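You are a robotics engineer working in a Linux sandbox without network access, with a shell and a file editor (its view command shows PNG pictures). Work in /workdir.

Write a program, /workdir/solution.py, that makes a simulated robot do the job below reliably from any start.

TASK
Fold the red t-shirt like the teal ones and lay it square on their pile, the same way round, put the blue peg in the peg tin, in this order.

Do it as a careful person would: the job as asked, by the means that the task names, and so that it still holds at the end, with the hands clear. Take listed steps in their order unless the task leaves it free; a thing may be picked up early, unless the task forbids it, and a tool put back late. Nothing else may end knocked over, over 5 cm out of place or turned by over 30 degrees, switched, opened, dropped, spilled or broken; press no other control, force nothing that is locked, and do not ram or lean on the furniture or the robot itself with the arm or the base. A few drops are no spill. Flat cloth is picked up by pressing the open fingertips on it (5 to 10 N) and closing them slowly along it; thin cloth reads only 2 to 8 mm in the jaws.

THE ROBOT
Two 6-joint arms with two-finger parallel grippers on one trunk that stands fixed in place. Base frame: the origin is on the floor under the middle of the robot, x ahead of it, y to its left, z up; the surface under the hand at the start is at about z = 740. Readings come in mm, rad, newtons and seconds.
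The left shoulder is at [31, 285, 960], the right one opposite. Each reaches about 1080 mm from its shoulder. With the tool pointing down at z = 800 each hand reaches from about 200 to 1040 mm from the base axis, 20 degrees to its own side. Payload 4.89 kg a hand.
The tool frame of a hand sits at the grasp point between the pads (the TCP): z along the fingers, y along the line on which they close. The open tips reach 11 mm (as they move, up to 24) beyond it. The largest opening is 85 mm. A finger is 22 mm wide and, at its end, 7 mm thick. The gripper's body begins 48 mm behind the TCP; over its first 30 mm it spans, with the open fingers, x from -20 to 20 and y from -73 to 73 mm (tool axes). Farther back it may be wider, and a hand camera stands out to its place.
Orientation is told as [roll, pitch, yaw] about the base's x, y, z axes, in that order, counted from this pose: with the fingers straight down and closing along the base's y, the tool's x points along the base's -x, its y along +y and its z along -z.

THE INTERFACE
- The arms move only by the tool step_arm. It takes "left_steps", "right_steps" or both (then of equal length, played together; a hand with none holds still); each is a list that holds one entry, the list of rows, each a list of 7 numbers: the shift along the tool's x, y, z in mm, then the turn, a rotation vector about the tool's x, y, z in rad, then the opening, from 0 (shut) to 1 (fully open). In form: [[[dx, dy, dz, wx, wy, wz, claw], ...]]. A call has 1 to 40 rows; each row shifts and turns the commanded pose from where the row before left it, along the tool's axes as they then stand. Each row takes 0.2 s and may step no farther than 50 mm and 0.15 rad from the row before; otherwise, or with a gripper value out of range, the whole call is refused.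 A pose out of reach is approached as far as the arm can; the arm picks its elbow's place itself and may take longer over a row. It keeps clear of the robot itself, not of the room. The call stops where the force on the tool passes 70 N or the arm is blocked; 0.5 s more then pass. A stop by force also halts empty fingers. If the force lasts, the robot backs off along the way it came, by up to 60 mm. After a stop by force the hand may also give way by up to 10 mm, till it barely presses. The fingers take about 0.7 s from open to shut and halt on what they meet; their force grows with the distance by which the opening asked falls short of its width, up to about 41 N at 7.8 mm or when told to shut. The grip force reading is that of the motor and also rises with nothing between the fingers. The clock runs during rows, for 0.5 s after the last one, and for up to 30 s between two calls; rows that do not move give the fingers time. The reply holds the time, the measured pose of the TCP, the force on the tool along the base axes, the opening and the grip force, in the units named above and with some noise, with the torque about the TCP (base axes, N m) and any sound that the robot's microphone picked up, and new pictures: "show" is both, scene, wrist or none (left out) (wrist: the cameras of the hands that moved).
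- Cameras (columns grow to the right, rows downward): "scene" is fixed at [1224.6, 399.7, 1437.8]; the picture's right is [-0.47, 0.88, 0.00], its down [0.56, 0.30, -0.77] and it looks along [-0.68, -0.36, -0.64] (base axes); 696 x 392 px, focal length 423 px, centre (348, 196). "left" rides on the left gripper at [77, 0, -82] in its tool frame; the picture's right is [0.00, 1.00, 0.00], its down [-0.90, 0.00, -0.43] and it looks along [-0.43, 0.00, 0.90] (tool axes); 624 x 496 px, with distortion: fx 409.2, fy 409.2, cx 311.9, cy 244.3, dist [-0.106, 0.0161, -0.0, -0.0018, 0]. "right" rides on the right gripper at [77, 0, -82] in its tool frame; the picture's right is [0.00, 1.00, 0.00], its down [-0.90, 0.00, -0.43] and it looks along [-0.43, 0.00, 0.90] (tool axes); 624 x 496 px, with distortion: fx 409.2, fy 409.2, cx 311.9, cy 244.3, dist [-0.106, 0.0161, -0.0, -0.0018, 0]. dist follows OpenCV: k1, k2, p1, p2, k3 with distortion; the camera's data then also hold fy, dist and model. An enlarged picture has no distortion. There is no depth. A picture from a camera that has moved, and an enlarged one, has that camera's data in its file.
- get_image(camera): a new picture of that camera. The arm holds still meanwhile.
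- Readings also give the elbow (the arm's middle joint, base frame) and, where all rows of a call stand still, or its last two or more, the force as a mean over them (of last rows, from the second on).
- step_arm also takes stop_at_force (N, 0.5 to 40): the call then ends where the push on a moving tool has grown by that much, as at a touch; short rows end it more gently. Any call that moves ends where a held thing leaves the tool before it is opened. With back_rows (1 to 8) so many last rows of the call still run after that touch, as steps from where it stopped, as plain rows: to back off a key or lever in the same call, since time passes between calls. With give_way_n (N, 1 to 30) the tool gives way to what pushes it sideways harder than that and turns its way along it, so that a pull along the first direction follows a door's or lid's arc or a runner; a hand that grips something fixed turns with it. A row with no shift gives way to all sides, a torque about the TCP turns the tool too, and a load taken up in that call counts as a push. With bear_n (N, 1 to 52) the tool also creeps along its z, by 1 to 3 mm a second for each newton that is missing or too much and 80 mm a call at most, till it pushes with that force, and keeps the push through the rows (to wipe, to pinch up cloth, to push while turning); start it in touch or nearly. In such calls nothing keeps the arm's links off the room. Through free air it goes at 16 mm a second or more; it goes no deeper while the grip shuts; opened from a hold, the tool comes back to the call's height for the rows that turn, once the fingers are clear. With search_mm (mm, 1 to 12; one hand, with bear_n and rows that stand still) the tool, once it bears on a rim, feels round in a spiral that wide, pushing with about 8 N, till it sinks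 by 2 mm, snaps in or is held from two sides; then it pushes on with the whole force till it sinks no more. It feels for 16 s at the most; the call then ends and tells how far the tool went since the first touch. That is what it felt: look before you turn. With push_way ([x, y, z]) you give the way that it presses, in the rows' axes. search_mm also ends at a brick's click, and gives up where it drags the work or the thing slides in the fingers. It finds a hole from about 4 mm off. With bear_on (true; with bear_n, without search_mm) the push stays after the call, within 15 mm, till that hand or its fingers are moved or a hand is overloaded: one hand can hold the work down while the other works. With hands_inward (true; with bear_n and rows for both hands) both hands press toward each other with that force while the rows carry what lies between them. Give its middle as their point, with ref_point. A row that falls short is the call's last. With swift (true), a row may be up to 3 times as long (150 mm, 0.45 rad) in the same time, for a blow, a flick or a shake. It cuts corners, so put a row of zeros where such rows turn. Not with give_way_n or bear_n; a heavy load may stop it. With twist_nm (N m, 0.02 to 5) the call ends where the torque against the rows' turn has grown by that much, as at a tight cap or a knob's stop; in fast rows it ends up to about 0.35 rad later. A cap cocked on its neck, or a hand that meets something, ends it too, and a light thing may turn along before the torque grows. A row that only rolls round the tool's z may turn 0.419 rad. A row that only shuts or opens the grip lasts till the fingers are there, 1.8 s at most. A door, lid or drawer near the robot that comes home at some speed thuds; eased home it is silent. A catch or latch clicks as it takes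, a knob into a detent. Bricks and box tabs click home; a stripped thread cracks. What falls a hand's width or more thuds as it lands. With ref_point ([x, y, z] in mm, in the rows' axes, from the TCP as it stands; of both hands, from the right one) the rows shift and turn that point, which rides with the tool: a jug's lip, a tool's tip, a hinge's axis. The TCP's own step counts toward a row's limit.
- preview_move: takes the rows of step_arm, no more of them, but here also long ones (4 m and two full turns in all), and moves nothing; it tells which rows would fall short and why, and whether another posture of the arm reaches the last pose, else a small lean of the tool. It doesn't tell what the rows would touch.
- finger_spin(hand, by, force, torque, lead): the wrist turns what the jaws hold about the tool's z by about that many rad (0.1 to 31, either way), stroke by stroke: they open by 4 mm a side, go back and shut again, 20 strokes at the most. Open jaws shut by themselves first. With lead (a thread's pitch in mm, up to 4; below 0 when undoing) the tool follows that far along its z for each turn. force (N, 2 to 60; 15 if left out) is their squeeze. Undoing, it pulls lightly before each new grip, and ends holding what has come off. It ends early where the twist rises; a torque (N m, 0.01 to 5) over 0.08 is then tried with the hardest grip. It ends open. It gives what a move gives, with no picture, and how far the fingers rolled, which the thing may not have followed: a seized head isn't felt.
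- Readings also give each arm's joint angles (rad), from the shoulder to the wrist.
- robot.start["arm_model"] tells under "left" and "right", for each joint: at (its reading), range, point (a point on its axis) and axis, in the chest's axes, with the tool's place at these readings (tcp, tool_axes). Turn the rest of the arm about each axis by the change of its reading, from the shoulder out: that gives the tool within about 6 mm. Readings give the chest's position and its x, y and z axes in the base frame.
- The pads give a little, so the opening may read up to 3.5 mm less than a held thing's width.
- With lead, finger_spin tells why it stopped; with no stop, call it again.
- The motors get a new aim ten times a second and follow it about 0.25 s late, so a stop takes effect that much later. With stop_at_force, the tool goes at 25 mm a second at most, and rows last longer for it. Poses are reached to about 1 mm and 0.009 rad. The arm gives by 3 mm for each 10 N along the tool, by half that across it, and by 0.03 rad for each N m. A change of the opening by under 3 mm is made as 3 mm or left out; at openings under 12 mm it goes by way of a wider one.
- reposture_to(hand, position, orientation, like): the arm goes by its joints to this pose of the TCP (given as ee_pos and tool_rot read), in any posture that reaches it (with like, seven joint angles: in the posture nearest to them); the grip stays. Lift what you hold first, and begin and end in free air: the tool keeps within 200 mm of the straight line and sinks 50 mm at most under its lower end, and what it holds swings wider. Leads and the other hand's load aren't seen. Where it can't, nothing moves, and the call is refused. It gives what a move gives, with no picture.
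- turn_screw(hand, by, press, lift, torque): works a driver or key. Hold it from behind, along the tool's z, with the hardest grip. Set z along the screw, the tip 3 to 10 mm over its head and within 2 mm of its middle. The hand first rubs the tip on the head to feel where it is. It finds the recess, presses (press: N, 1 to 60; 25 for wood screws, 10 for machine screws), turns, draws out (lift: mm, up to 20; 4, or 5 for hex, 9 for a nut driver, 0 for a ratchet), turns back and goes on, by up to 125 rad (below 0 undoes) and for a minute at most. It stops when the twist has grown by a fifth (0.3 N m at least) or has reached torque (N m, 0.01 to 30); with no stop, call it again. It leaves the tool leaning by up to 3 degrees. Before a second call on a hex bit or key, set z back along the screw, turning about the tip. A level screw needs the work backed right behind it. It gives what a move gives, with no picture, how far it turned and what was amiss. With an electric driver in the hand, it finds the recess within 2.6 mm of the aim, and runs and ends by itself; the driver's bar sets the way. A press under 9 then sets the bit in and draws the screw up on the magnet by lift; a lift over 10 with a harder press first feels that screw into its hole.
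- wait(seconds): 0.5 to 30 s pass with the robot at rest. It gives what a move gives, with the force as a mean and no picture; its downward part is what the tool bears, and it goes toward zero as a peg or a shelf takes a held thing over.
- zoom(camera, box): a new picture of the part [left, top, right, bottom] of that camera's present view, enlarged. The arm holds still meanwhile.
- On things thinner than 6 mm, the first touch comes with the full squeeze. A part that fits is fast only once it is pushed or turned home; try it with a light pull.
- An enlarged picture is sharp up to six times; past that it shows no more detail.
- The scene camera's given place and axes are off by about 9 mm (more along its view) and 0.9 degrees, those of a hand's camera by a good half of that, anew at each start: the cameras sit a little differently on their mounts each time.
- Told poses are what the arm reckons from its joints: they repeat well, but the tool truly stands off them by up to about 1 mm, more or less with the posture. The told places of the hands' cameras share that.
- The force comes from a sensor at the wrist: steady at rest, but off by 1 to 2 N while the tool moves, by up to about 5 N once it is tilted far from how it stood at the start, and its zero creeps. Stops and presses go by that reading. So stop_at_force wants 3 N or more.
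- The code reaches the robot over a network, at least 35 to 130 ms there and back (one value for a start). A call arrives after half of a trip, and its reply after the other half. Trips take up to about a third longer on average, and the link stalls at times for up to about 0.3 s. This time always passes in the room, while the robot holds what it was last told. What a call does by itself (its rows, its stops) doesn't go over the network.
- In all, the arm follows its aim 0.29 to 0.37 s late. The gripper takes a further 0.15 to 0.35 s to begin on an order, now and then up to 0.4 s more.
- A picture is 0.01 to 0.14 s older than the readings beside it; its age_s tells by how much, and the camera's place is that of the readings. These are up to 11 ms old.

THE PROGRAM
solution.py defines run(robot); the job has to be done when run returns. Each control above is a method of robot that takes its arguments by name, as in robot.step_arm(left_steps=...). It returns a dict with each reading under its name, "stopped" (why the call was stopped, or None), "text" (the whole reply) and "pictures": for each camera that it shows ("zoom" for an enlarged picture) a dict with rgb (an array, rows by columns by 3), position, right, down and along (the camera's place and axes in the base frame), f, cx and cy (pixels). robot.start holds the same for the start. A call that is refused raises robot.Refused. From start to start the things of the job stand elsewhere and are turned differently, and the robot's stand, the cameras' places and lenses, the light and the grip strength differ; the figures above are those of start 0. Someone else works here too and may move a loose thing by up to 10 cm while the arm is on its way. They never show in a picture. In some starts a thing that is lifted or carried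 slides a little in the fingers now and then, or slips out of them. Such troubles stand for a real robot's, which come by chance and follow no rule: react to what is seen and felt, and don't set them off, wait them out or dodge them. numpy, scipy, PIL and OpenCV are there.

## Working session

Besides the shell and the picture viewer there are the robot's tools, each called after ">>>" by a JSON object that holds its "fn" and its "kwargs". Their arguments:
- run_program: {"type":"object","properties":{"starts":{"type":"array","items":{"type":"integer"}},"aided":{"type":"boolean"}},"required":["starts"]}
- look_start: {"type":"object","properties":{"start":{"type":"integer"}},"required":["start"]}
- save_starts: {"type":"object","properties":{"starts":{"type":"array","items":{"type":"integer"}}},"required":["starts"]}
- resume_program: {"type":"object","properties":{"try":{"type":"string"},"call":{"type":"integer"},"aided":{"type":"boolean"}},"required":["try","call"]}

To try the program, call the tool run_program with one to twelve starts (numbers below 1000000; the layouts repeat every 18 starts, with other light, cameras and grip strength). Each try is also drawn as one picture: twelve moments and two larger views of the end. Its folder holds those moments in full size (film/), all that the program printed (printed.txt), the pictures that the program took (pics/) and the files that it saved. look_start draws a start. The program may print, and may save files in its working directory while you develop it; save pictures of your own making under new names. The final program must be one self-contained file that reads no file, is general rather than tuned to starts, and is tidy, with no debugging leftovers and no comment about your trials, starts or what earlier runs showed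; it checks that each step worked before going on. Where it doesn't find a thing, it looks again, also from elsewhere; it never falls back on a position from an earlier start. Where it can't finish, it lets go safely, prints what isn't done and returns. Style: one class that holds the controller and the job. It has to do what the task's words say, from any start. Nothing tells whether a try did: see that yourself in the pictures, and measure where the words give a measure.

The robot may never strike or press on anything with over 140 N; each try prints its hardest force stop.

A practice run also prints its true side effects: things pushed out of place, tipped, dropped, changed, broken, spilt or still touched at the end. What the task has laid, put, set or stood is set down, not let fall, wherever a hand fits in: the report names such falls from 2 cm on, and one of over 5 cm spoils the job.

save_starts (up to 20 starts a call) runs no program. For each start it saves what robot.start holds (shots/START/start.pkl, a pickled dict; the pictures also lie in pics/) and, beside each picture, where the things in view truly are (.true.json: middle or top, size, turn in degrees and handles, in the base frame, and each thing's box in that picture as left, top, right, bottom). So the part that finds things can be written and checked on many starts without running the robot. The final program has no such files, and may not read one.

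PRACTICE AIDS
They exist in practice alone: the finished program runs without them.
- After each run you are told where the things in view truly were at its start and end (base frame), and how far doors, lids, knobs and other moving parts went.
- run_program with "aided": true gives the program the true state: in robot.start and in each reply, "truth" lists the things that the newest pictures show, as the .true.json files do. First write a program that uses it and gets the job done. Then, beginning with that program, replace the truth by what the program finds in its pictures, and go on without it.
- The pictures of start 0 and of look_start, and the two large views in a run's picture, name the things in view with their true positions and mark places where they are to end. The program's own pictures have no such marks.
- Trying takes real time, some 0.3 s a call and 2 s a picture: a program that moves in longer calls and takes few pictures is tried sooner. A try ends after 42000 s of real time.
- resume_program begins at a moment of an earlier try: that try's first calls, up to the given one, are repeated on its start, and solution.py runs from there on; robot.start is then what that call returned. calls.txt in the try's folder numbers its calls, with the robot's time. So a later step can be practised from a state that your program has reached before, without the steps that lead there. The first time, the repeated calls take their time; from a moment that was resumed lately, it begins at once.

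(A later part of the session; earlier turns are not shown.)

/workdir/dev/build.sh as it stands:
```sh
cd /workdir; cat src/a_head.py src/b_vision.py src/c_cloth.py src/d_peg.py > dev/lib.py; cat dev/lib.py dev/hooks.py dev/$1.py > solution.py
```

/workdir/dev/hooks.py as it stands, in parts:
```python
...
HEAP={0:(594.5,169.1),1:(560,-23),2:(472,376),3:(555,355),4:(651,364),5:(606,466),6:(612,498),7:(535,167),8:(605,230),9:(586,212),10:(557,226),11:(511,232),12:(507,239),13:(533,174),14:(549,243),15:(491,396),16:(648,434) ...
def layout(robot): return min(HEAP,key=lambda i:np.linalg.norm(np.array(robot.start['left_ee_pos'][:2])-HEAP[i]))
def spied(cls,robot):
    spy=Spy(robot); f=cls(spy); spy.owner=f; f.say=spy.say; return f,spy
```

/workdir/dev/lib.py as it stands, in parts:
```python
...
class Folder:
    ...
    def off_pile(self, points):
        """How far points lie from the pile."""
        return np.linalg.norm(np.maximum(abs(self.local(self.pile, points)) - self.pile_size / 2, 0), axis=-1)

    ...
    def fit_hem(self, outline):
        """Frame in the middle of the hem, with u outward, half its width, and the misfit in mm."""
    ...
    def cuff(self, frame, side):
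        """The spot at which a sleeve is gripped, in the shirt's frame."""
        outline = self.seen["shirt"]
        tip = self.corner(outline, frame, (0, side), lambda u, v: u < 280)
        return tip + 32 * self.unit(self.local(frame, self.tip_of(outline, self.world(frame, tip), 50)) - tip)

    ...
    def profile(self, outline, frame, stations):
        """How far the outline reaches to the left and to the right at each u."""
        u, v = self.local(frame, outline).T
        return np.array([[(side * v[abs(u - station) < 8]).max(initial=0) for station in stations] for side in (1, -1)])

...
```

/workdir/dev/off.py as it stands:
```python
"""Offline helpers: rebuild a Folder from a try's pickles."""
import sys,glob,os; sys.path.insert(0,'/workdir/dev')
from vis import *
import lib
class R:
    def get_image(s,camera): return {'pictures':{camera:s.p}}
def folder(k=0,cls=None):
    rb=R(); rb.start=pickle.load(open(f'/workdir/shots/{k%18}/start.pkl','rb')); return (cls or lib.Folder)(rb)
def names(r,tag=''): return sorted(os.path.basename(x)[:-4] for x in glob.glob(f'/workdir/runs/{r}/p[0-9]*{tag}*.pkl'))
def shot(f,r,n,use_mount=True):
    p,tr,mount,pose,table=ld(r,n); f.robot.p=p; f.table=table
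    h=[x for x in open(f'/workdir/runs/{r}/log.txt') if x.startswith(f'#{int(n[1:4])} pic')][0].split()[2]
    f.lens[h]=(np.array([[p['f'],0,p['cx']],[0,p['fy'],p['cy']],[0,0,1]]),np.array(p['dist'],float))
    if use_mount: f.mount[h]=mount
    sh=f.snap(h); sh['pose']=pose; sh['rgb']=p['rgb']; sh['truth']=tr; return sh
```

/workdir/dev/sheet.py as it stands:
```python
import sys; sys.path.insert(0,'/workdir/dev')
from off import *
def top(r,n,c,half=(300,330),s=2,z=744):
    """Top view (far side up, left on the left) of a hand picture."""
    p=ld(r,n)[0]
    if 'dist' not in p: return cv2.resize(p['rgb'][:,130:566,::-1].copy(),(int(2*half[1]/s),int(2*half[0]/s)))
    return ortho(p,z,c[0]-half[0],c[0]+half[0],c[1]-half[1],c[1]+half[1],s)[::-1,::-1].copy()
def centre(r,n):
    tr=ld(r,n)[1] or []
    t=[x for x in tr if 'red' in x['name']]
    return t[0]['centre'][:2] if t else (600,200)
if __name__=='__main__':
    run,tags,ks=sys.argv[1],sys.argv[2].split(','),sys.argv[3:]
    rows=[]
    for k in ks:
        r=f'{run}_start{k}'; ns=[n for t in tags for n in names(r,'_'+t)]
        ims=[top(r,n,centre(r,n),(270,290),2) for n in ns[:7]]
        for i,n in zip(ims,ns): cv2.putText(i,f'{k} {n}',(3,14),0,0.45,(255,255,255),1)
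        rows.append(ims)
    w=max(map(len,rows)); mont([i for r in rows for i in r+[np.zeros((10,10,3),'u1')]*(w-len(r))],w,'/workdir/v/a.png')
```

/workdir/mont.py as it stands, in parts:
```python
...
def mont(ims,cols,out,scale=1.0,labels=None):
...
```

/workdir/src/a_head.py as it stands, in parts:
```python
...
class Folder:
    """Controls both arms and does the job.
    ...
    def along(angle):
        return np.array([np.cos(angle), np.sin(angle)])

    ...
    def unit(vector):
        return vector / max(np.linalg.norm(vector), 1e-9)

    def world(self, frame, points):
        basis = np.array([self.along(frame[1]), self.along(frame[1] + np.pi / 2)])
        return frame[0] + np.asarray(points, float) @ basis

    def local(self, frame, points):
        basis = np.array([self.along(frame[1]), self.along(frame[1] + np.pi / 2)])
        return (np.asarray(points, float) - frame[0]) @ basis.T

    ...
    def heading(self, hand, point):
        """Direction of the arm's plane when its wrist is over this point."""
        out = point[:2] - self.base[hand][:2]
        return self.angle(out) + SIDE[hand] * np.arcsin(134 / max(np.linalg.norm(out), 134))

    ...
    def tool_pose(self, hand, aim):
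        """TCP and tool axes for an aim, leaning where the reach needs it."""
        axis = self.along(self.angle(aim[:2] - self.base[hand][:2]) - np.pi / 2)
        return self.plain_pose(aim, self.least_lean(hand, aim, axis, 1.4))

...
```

```bash
cd /workdir; for k in 21 32 33 35 19 24 31 34 22; do echo "== $k"; grep RES runs/011_start$k/log.txt | grep -v -e pile -e "RES C" | cut -c5-200 | tr -s ' ' | tr '\n' ';'; echo; done; grep -B3 Traceback runs/011_start21/log.txt | head -3 | cut -c1-400; python3 - <<'E'
import sys; sys.path.insert(0,'/workdir/dev')
from sheet import *
ims=[]; ks=(21,32,33,35,19,24,31,34,22)
for tag,half,z in (('_side',260,744),('_strip',260,748),('_half',160,755),('_done',160,808)):
  for k in ks:
    r=f'011_start{k}'; n=names(r,tag)
    if not n: ims.append(np.zeros((9,9,3),'u1')); continue
    n=n[0]; i=top(r,n,centre(r,n),(half,half*(.8 if half>200 else 1)),half*(1.6 if half>200 else 2)/225,z)
    cv2.putText(i,f'{k} {n}',(3,14),0,0.45,(255,255,255),1); ims.append(i)
mont(ims,9,'/workdir/v/a.png')
E
```

```text
== 21
15 [[22, 68, 0, 1, 0], [22, 48, 15, 0, 12]] (62, 30, 0.7, 18, 28);flat [ -3. -12.] 0.05 435 162 0.7 147630 [[115.0, 230.0], [101.0, -208.0]];prof [[85, 90, 91, 92, 95, 96, 98, 98, 96, 80], [90, 90, 88, 84, 82, 77, 77, 74, 69, 66]];strip 440 180;
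== 32
17 [[4, 48, 0, 1, 12], [4, 58, 0, 1, 0]] (70, 30, 0.95, 18, 38);flat [ 7. -12.] 0.041 429 162 0.7 143696 [[116.0, 228.0], [98.0, -201.0]];prof [[91, 94, 93, 91, 91, 91, 92, 94, 89, 84], [92, 98, 97, 98, 105, 106, 106, 105, 102, 98]];strip 439 201;half [ 224. -121.] [451. 114.];done [ -93. -114.] [118. 118.] [111. 94.];
== 33
3 [[22, 68, 15, 1, 0], [22, 48, 15, 0, 12]] (70, 30, 0.7, 10, 38);flat [-4. 4.] 0.001 438 161 1.1 148606 [[108.0, 218.0], [115.0, -222.0]];prof [[104, 103, 98, 90, 87, 83, 79, 72, 62, 52], [82, 79, 78, 76, 74, 71, 65, 61, 56, 53]];strip 445 186;half [232. -99.] [457. 88.];done [-96. -90.] [125. 93.] [110. 93.];
== 35
17 [[4, 48, 0, 1, 12], [4, 58, 0, 1, 0]] (70, 30, 0.95, 18, 38);flat [ 2. -10.] 0.029 431 162 1.2 143594 [[117.0, 227.0], [118.0, -204.0]];prof [[89, 93, 91, 90, 89, 88, 87, 87, 85, 78], [96, 100, 100, 98, 102, 102, 103, 106, 103, 97]];strip 433 193;half [ 220. -115.] [446. 117.];done [-100. -121.] [119. 120.] [111. 93.];
== 19
1 [[4, 58, 0, 0, 0], [22, 48, 15, 0, 0]] (62, 40, 0.45, 18, 38);flat [ 7. -15.] 0.053 428 162 0.9 144984 [[113.0, 229.0], [104.0, -205.0]];prof [[93, 99, 98, 96, 97, 97, 96, 94, 87, 77], [94, 97, 96, 95, 94, 94, 93, 93, 89, 77]];strip 441 196;half [240. -98.] [458. 112.];done [ -92. -112.] [133. 106.] [111. 94.];done [ -92. -114.] [130. 105.] [111. 94.];
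== 24
2 [[4, 48, 0, 1, 12], [4, 68, 0, 1, 12]] (62, 30, 0.45, 10, 28);flat [ 3. -16.] 0.042 431 164 1.4 146352 [[111.0, 229.0], [100.0, -205.0]];prof [[83, 88, 90, 88, 89, 88, 88, 90, 88, 83], [85, 88, 87, 87, 86, 88, 88, 87, 85, 85]];strip 438 178;half [ 225. -109.] [451. 104.];done [-100. -103.] [118. 106.] [109. 92.];done [-100. -102.] [116. 104.] [109. 92.];
== 31
4 [[22, 68, 15, 1, 0], [4, 58, 30, 1, 0]] (70, 40, 0.95, 10, 28);flat [ 4. -7.] 0.021 423 163 0.9 145645 [[104.0, 232.0], [91.0, -213.0]];prof [[95, 100, 96, 92, 90, 89, 87, 79, 73, 53], [92, 89, 85, 81, 75, 75, 82, 89, 95, 57]];strip 432 197;half [221. -98.] [425. 116.];done [ -76. -106.] [130. 116.] [110. 93.];
== 34
3 [[22, 68, 15, 1, 0], [22, 48, 15, 0, 12]] (70, 30, 0.7, 10, 38);flat [ 6. -1.] 0.009 428 162 1.1 146536 [[104.0, 224.0], [101.0, -215.0]];prof [[98, 98, 92, 87, 85, 83, 82, 80, 71, 64], [81, 85, 84, 81, 79, 76, 72, 70, 66, 62]];strip 446 182;half [232. -92.] [448. 104.];done [ -86. -101.] [124. 98.] [111. 94.];
== 22
17 [[4, 48, 0, 1, 12], [4, 58, 0, 1, 0]] (70, 30, 0.95, 18, 38);flat [14. -1.] -0.002 412 161 0.9 136024 [[79.0, 208.0], [128.0, -200.0]];prof [[87, 87, 87, 87, 87, 85, 87, 89, 88, 83], [96, 105, 111, 114, 115, 115, 113, 108, 103, 99]];strip 435 205;half [ 226. -107.] [455. 137.];done [-104. -121.] [119. 120.] [110. 93.];
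#92 t=143.0 real 2178 n=3 l [461, 382, 766] F [0.4, -0.5, 0.8] w 44.0;
#93 t=144.5 real 2234 n=4 l [482, 384, 769] F [-0.4, 0.5, 2.2] w 4.4;
#94 t=149.8 real 2444 n=23 l [857, 422, 799] F [-0.4, -0.2, 0.4] w 4.4; r [850, 285, 799] F [-3.8, 4.3, -2.4] w 2.0; the right forearm leant on something, up to 27 N stops so far: 1 stopped in row 23 (right hand): the arm was blocked (forearm on something outside); the commanded pose is now the measured one
```

View /workdir/v/a.png

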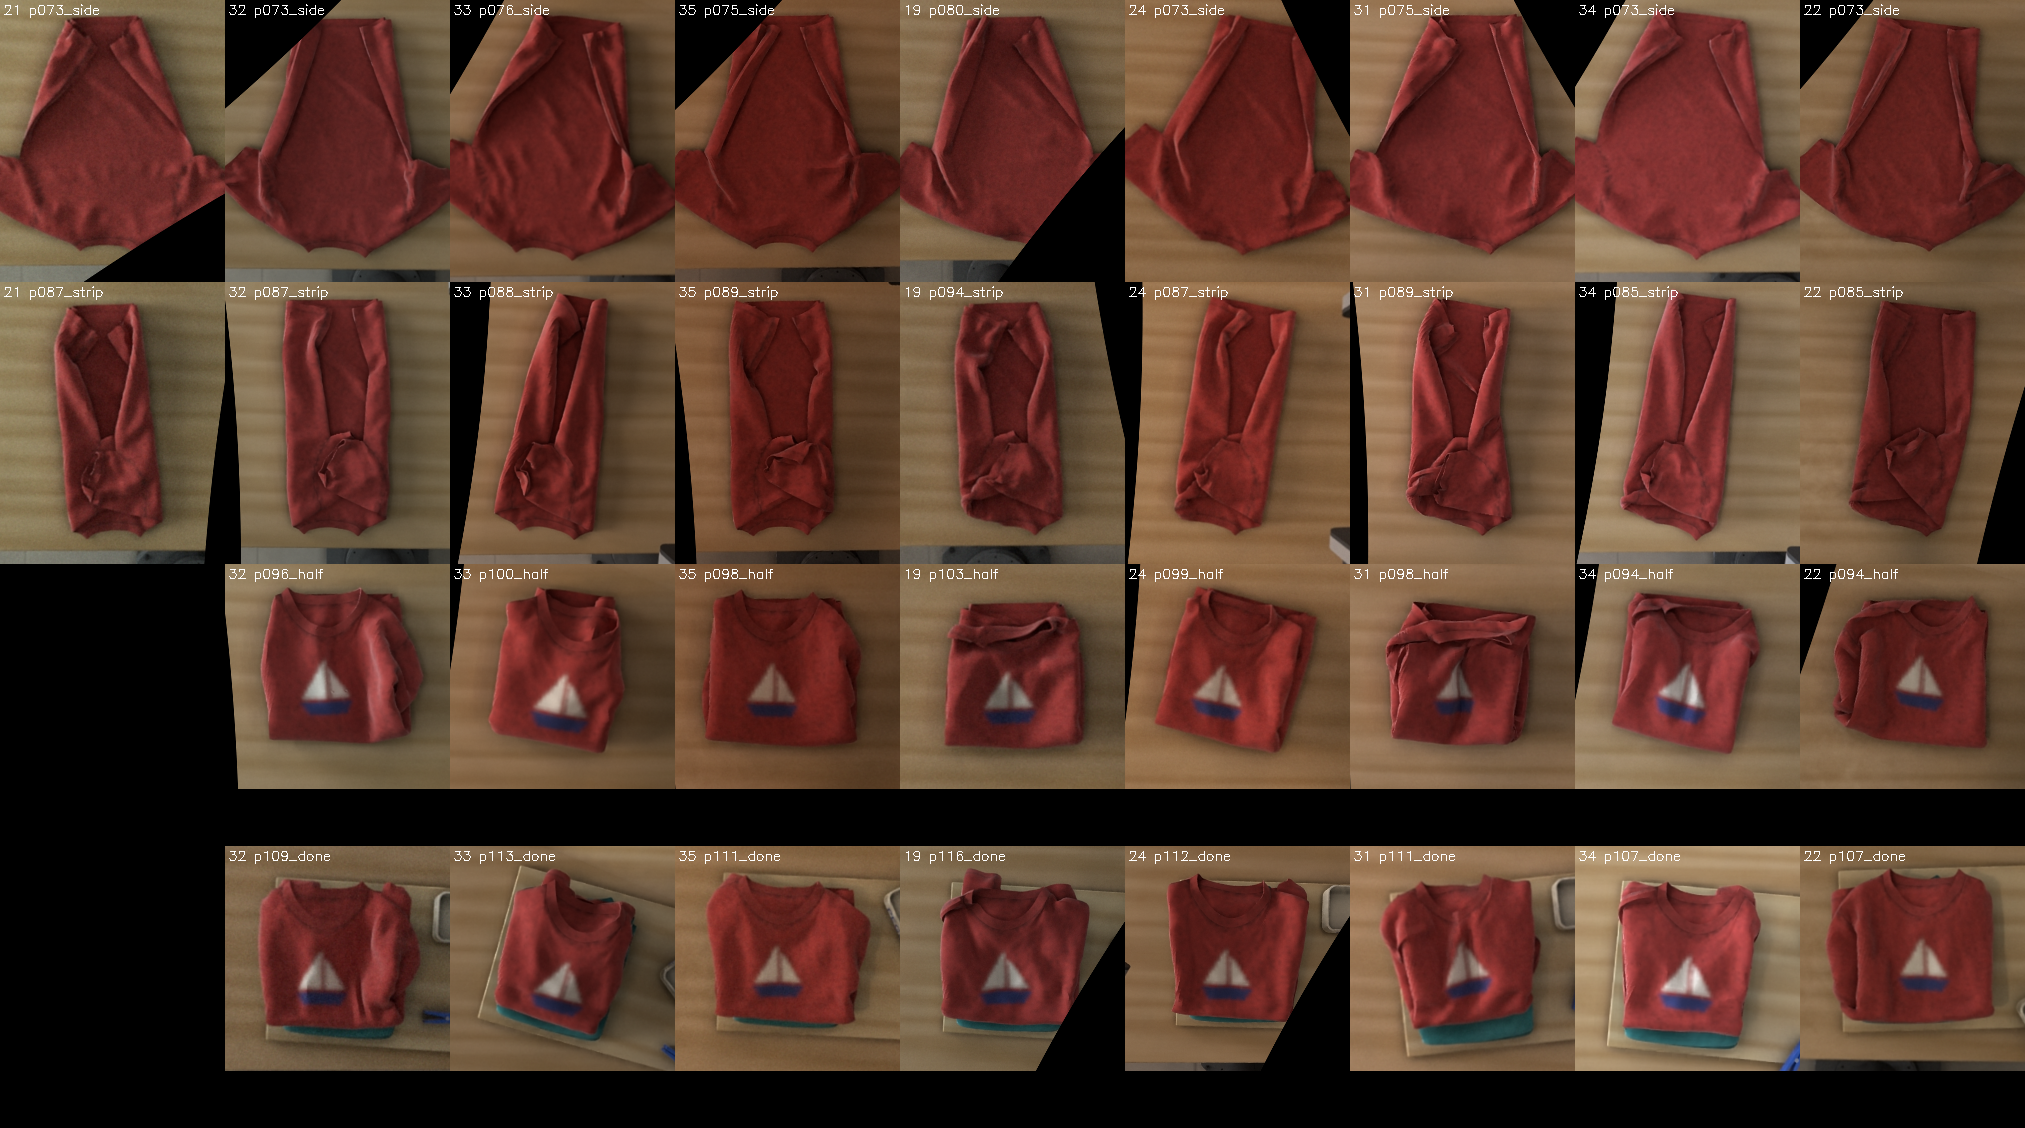

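```bash
cd /workdir; grep -h "RES C" runs/011_start{21,32,33,35,19,24,31,34,22}/log.txt | tr -s ' '; python3 - <<'E'
import sys; sys.path.insert(0,'/workdir/dev')
from sheet import *
ims=[]; ks=(21,32,19,24,34,22)
for tag in ('_C','_flat'):
  for k in ks:
    r=f'011_start{k}'; n=names(r,tag)[0]
    i=top(r,n,centre(r,n),(240,280),560/330)
    cv2.putText(i,f'{k} {n}',(3,14),0,0.45,(255,255,255),1); ims.append(i)
for r,ts in (('011_start21',['_fail']),('011_start19',['_lift']),('008_start0',['_hem'])):
    for n in [n for t in ts for n in names(r,t)][:3]:
        p=ld(r,n)[0]['rgb'][:,:,::-1]; ims.append(cv2.resize(p[0:392,120:578],(330,283)))
mont(ims[:18],6,'/workdir/v/a.png')
E
```

```text
RES C [364. -37.] -0.074 164 1.6 107176
RES C [356. -22.] -0.007 161 1.6 102725
RES C [350. -51.] -0.252 157 1.4 101603
RES C [356. -31.] -0.15 159 1.2 102522
RES C [386. -14.] -0.026 161 1.4 110678
RES C [366. -43.] -0.101 162 1.0 105452
RES C [384. -24.] -0.036 162 1.5 108533
RES C [369. -44.] -0.161 161 1.8 106844
RES C [349. -53.] -0.261 153 2.5 99338
```

View /workdir/v/a.png

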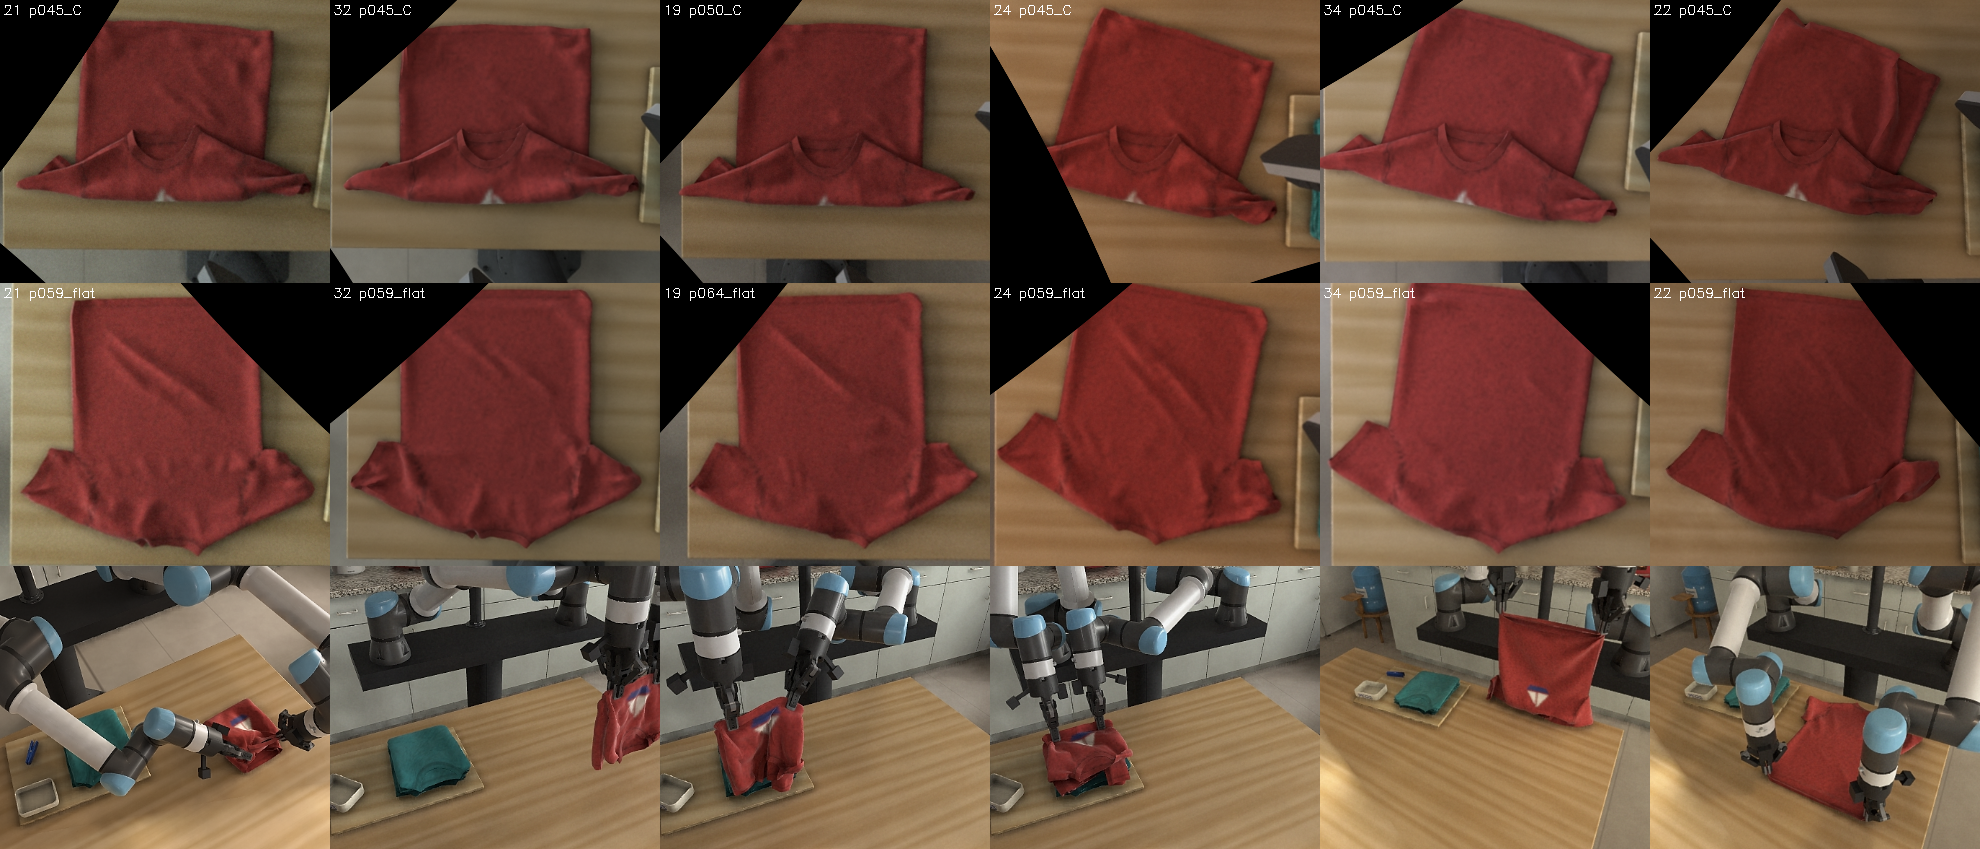

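```bash
cd /workdir; python3 - <<'E'
import sys; sys.path.insert(0,'/workdir/dev')
from sheet import *
np.set_printoptions(suppress=True,linewidth=200)
for r in [f'011_start{k}' for k in (21,32,33,35,19,24,31,34,22)]+[f'008_start{k}' for k in (0,7,13,8,9,6,10,4)]:
    n=names(r,'_side')[0]; f=lib.Folder.__new__(lib.Folder); f.__dict__.update(pickle.load(open(f'runs/{r}/s{n[1:4]}.pkl','rb')))
    o=f.seen['shirt']; t=[x for x in ld(r,names(r,'_flat')[0])[1] if 'red' in x['name']][0]
    hem=f.fit_hem(o)[0]; st=np.arange(-200,-29,10); l,rr=f.profile(o,hem,st); a,b=np.polyfit(st,(l-rr)/2,1)
    neck=f.local(hem,t['neck'][:2]); oc=f.local(hem,np.array(t['own_corners'])[:,:2])
    print(r,'true neck',neck.round(),'seams',round(b-435*a),'points',f.local(hem,f.frame[0]).round(),'ext',f.local(hem,o)[:,0].min().round(),'tips',oc[2:].round().tolist(),[f.cuff(hem_,s).round().tolist() for hem_ in [(f.world(hem,(-435,0)),hem[1])] for s in(1,-1)])
am=pickle.load(open('shots/3/start.pkl','rb'))['arm_model']['right']
for k in am: print(k,np.round(am[k],2).tolist())
E
```

```text
011_start21 true neck [-420.    0.] seams -4 points [-435.  -14.] ext -446.0 tips [[-341.0, -242.0], [-327.0, 237.0]] [[108.0, 220.0], [108.0, -219.0]]
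011_start32 true neck [-419.    3.] seams 4 points [-429.  -15.] ext -437.0 tips [[-337.0, -233.0], [-334.0, 239.0]] [[114.0, 217.0], [111.0, -212.0]]
011_start33 true neck [-424.    7.] seams -1 points [-438.    8.] ext -439.0 tips [[-339.0, -235.0], [-334.0, 250.0]] [[109.0, 225.0], [108.0, -216.0]]
011_start35 true neck [-413.    5.] seams 11 points [-431.   -5.] ext -441.0 tips [[-320.0, -222.0], [-324.0, 246.0]] [[118.0, 224.0], [124.0, -208.0]]
011_start19 true neck [-421.   -3.] seams -2 points [-428.  -17.] ext -436.0 tips [[-322.0, -230.0], [-332.0, 237.0]] [[112.0, 216.0], [120.0, -217.0]]
011_start24 true neck [-420.   11.] seams 3 points [-431.   -7.] ext -438.0 tips [[-343.0, -233.0], [-333.0, 249.0]] [[111.0, 224.0], [108.0, -210.0]]
011_start31 true neck [-414.    4.] seams 7 points [-423.  -12.] ext -437.0 tips [[-334.0, -235.0], [-337.0, 246.0]] [[109.0, 223.0], [109.0, -223.0]]
011_start34 true neck [-418.    6.] seams 7 points [-428.    1.] ext -437.0 tips [[-332.0, -227.0], [-332.0, 249.0]] [[111.0, 225.0], [107.0, -214.0]]
011_start22 true neck [-407.   -6.] seams -1 points [-412.   11.] ext -414.0 tips [[-279.0, -214.0], [-338.0, 242.0]] [[108.0, 217.0], [146.0, -192.0]]
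008_start0 true neck [-412.   18.] seams 1 points [-425.   -9.] ext -439.0 tips [[-354.0, -200.0], [-361.0, 181.0]] [[91.0, 187.0], [90.0, -173.0]]
008_start7 true neck [-423.   -0.] seams 5 points [-441.   -2.] ext -447.0 tips [[-335.0, -239.0], [-316.0, 230.0]] [[119.0, 219.0], [112.0, -214.0]]
008_start13 true neck [-425.    2.] seams -3 points [-444.    1.] ext -451.0 tips [[-340.0, -238.0], [-334.0, 246.0]] [[110.0, 223.0], [111.0, -215.0]]
008_start8 true neck [-414.   14.] seams 6 points [-423.   -8.] ext -438.0 tips [[-335.0, -228.0], [-330.0, 253.0]] [[115.0, 230.0], [112.0, -206.0]]
008_start9 true neck [-416.   -0.] seams -11 points [-426.   -8.] ext -435.0 tips [[-307.0, -200.0], [-340.0, 237.0]] [[108.0, 213.0], [101.0, -185.0]]
008_start6 true neck [-421.    5.] seams -1 points [-433.   -5.] ext -437.0 tips [[-338.0, -239.0], [-339.0, 248.0]] [[106.0, 224.0], [113.0, -216.0]]
008_start10 true neck [-422.    4.] seams 3 points [-438.    6.] ext -442.0 tips [[-330.0, -234.0], [-334.0, 246.0]] [[107.0, 227.0], [115.0, -210.0]]
008_start4 true neck [-419.    4.] seams 3 points [-430.   -3.] ext -430.0 tips [[-325.0, -229.0], [-324.0, 242.0]] [[117.0, 220.0], [117.0, -212.0]]
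at [0.31, 0.18, 0.0, 1.66, 1.83, 1.57, 0.31]
range [[-2.97, 2.97], [-1.66, 1.95], [0.0, 0.0], [0.03, 2.86], [-1.15, 4.76], [-2.97, 2.97], [-3.05, 3.05]]
point [[60.0, -420.0, 0.0], [18.1, -288.5, 0.0], [18.1, -288.5, 0.0], [129.0, -390.7, 418.4], [489.7, -275.8, 316.8], [451.2, -154.8, 316.8], [546.5, -124.4, 216.8]]
axis [[0.0, 0.0, 1.0], [-0.3, 0.95, 0.0], [0.0, 0.0, 0.0], [-0.3, 0.95, 0.0], [0.3, -0.95, 0.0], [-0.95, -0.3, -0.0], [0.0, 0.0, -1.0]]Traceback (most recent call last):
  File "<stdin>", line 11, in <module>
    return _wrapfunc(a, 'round', decimals=decimals, out=out)
    return _wrapit(obj, method, *args, **kwds)
    result = getattr(arr, method)(*args, **kwds)
numpy._core._exceptions._UFuncOutputCastingError: Cannot cast ufunc 'multiply' output from dtype('float64') to dtype('bool') with casting rule 'same_kind'
```

```bash
cd /workdir; python3 - <<'E'
import sys; sys.path.insert(0,'/workdir/dev')
from sheet import *
np.set_printoptions(suppress=True,linewidth=200)
def show(r,n,aims):
    f=lib.Folder.__new__(lib.Folder); f.__dict__.update(pickle.load(open(f'runs/{r}/s{n[1:4]}.pkl','rb')))
    for h,aim in aims(f):
        p,ax=f.tool_pose(h,aim); w=p-242*ax[:,2]; nrm=np.append(f.along(f.heading(h,w)+np.pi/2),0); w1=w-100*f.unit(np.cross(ax[:,2],nrm))
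        print(r,'tcp',p.round(),'lean',np.arccos(-ax[2,2]).round(2),'w2',w.round(),'w1',w1.round(),'fore',(w1-127*nrm).round(),f.off_pile((w1-127*nrm)[:2]).round(),'pile',f.pile[0].round())
r='011_start21'; show(r,names(r,'_fail')[0],lambda f:[('right',np.array([866,300,z,f.aim['right'][3],*(l*f.along(f.place[1]+np.pi/2)),0])) for z,l in((20,.4),(20,0),(0,0))])
r='011_start34'; show(r,names(r,'_half')[0],lambda f:[('right',np.array([866,255,z,1.4,*(l*f.along(f.place[1]+np.pi/2)),0])) for z,l in((20,.4),(0,0))])
E
grep -h "leant" runs/0*/log.txt | cut -c1-260; grep -A1 "strip" runs/011_start34/log.txt | tail -1;  sed -n '/#8[89] /p;/#9[01] /p' runs/011_start34/log.txt | cut -c1-200; python3 - <<'E'
import json,glob
for k in range(18):
    t=json.load(open(glob.glob(f'/workdir/shots/{k}/pics/*scene.true.json')[0])); t=t if isinstance(t,list) else t.get('things',t)
    p=max([x for x in t if 'teal' in x['name']],key=lambda x:x['centre'][2]); h=[x for x in t if 'red' in x['name']][0]
    print(k,[int(x) for x in p['centre'][:2]],int(p['yaw']+90),[int(x) for x in h['centre'][:2]],end='; ')
E
```

```text
011_start21 tcp [855. 282. 781.] lean 1.11 w2 [742.  96. 888.] w1 [698.  73. 801.] fore [758. -39. 801.] 33.0 pile [613. -49.]
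011_start21 tcp [848. 284. 775.] lean 1.4 w2 [670. 125. 816.] w1 [656. 116. 717.] fore [724.   9. 717.] 0.0 pile [613. -49.]
011_start21 tcp [848. 284. 755.] lean 1.4 w2 [670. 125. 796.] w1 [656. 116. 697.] fore [724.   9. 697.] 0.0 pile [613. -49.]
011_start34 tcp [859. 240. 787.] lean 0.76 w2 [788.  88. 962.] w1 [716.  53. 902.] fore [772. -61. 902.] 4.0 pile [660. -13.]
011_start34 tcp [855. 245. 767.] lean 0.67 w2 [739. 149. 957.] w1 [672. 108. 895.] fore [738.  -0. 895.] 0.0 pile [660. -13.]
#94 t=149.8 real 2444 n=23 l [857, 422, 799] F [-0.4, -0.2, 0.4] w 4.4; r [850, 285, 799] F [-3.8, 4.3, -2.4] w 2.0; the right forearm leant on something, up to 27 N stops so far: 1 stopped in row 23 (right hand): the arm was blocked (forearm on something outs
#86 t=146.7 real 2244 n=8 l [489, 453, 797] F [0.1, -0.1, 0.1] w 44.0; r [462, 316, 797] F [0.1, 0.7, -0.2] w 44.5;
#88 t=149.6 real 2333 n=4 l [511, 448, 771] F [-0.8, -0.2, 2.8] w 2.5; r [482, 312, 770] F [-0.3, 0.3, 0.1] w 2.0;
#89 t=154.0 real 2499 n=17 l [883, 368, 788] F [-0.3, -1.0, 1.3] w 2.5; r [844, 220, 789] F [-3.0, 0.1, 0.7] w 2.0;
#90 pic scene end [[859, 362, 745], [844, 313, 755], [732, 343, 760], [786, 293, 749]] [858, 294, 782] 793
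#91 t=156.5 real 2573 n=7 l [900, 364, 875] F [0.3, -0.5, -0.1] w 34.4; r [863, 215, 876] F [-2.8, 0.4, -0.2] w 33.9;
0 [533, -210] 7 [842, 307]; Traceback (most recent call last):
  File "<stdin>", line 4, in <module>
ValueError: max() iterable argument is empty
```

```bash
cd /workdir; grep -h "RES pile" runs/011_start{21,32,33,35,34}/log.txt; python3 - <<'E'
import json,glob,pickle,re
T={}
for k in range(18):
    t=[x for g in glob.glob(f'/workdir/shots/{k}/pics/*.true.json') for x in (lambda t:t if isinstance(t,list) else t.get('things',t))(json.load(open(g)))]
    h=[x for x in t if 'red' in x['name']][0]
    T[k]=[int(x) for x in h['centre'][:2]+h['own_corners'][0][:2]]
s=open('dev/hooks.py').read(); a=s.index('HEAP='); b=s.index('def spied')
s=s[:a]+f'HEAP={T}\n'+'''def layout(robot):
    h=[x for x in robot.start['truth'] if 'red' in x['name']][0]
    return min(HEAP,key=lambda i:np.linalg.norm(np.array(h['centre'][:2]+h['own_corners'][0][:2])-HEAP[i]))
'''+s[b:]
open('dev/hooks.py','w').write(s); print(T)
for k in (21,32,33):
    st=pickle.load(open(sorted(glob.glob(f'runs/011_start{k}/s0*.pkl'))[-1],'rb')); print(k%18,st['edges'])
E
ls runs | grep -E "start(2|11)$"; grep -h "edges\|RES" runs/00[1-6]_start2/log.txt | head -3 | cut -c1-300
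```

```text
RES pile [612.7 -49.4] -6.3 [221. 187.] 50.8 [445. 338.] 0.0
RES pile [ 543.7 -183.5] -2.4 [222. 187.] 50.2 [394. 198.] 0.0
RES pile [555.8 -16.3] -14.3 [221. 187.] 51.5 [355. 374.] -0.15
RES pile [ 626.8 -166.5] -0.9 [222. 186.] 49.8 [445. 219.] 0.0
RES pile [660.3 -12.6] -3.5 [222. 188.] 49.8 [456. 378.] -0.15
{0: [842, 307, 819, 238], 1: [843, 62, 847, -11], 2: [810, 512, 809, 439], 3: [844, 446, 822, 377], 4: [716, 388, 732, 316], 5: [706, 485, 688, 414], 6: [651, 518, 669, 446], 7: [743, 320, 757, 248], 8: [767, 304, 777, 231], 9: [776, 338, 755, 268], 10: [779, 367, 787, 295], 11: [906, 404, 908, 331], 12: [752, 435, 765, 362], 13: [757, 315, 786, 247], 14: [766, 305, 739, 237], 15: [813, 454, 833, 383], 16: [873, 470, 887, 398], 17: [876, 334, 902, 265]}
3 {'near': np.float64(419.8101373253514), 'left': np.float64(608.3029697897258), 'right': np.float64(-618.8195705617193)}
14 {'near': np.float64(369.49938021677764), 'left': np.float64(458.2320279078566), 'right': np.float64(-768.6118588382628)}
15 {'near': np.float64(319.768901273121), 'left': np.float64(608.6983741703808), 'right': np.float64(-618.7417193960755)}
006_start11grep: runs/00[1-6]_start2/log.txt: No such file or directory
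```

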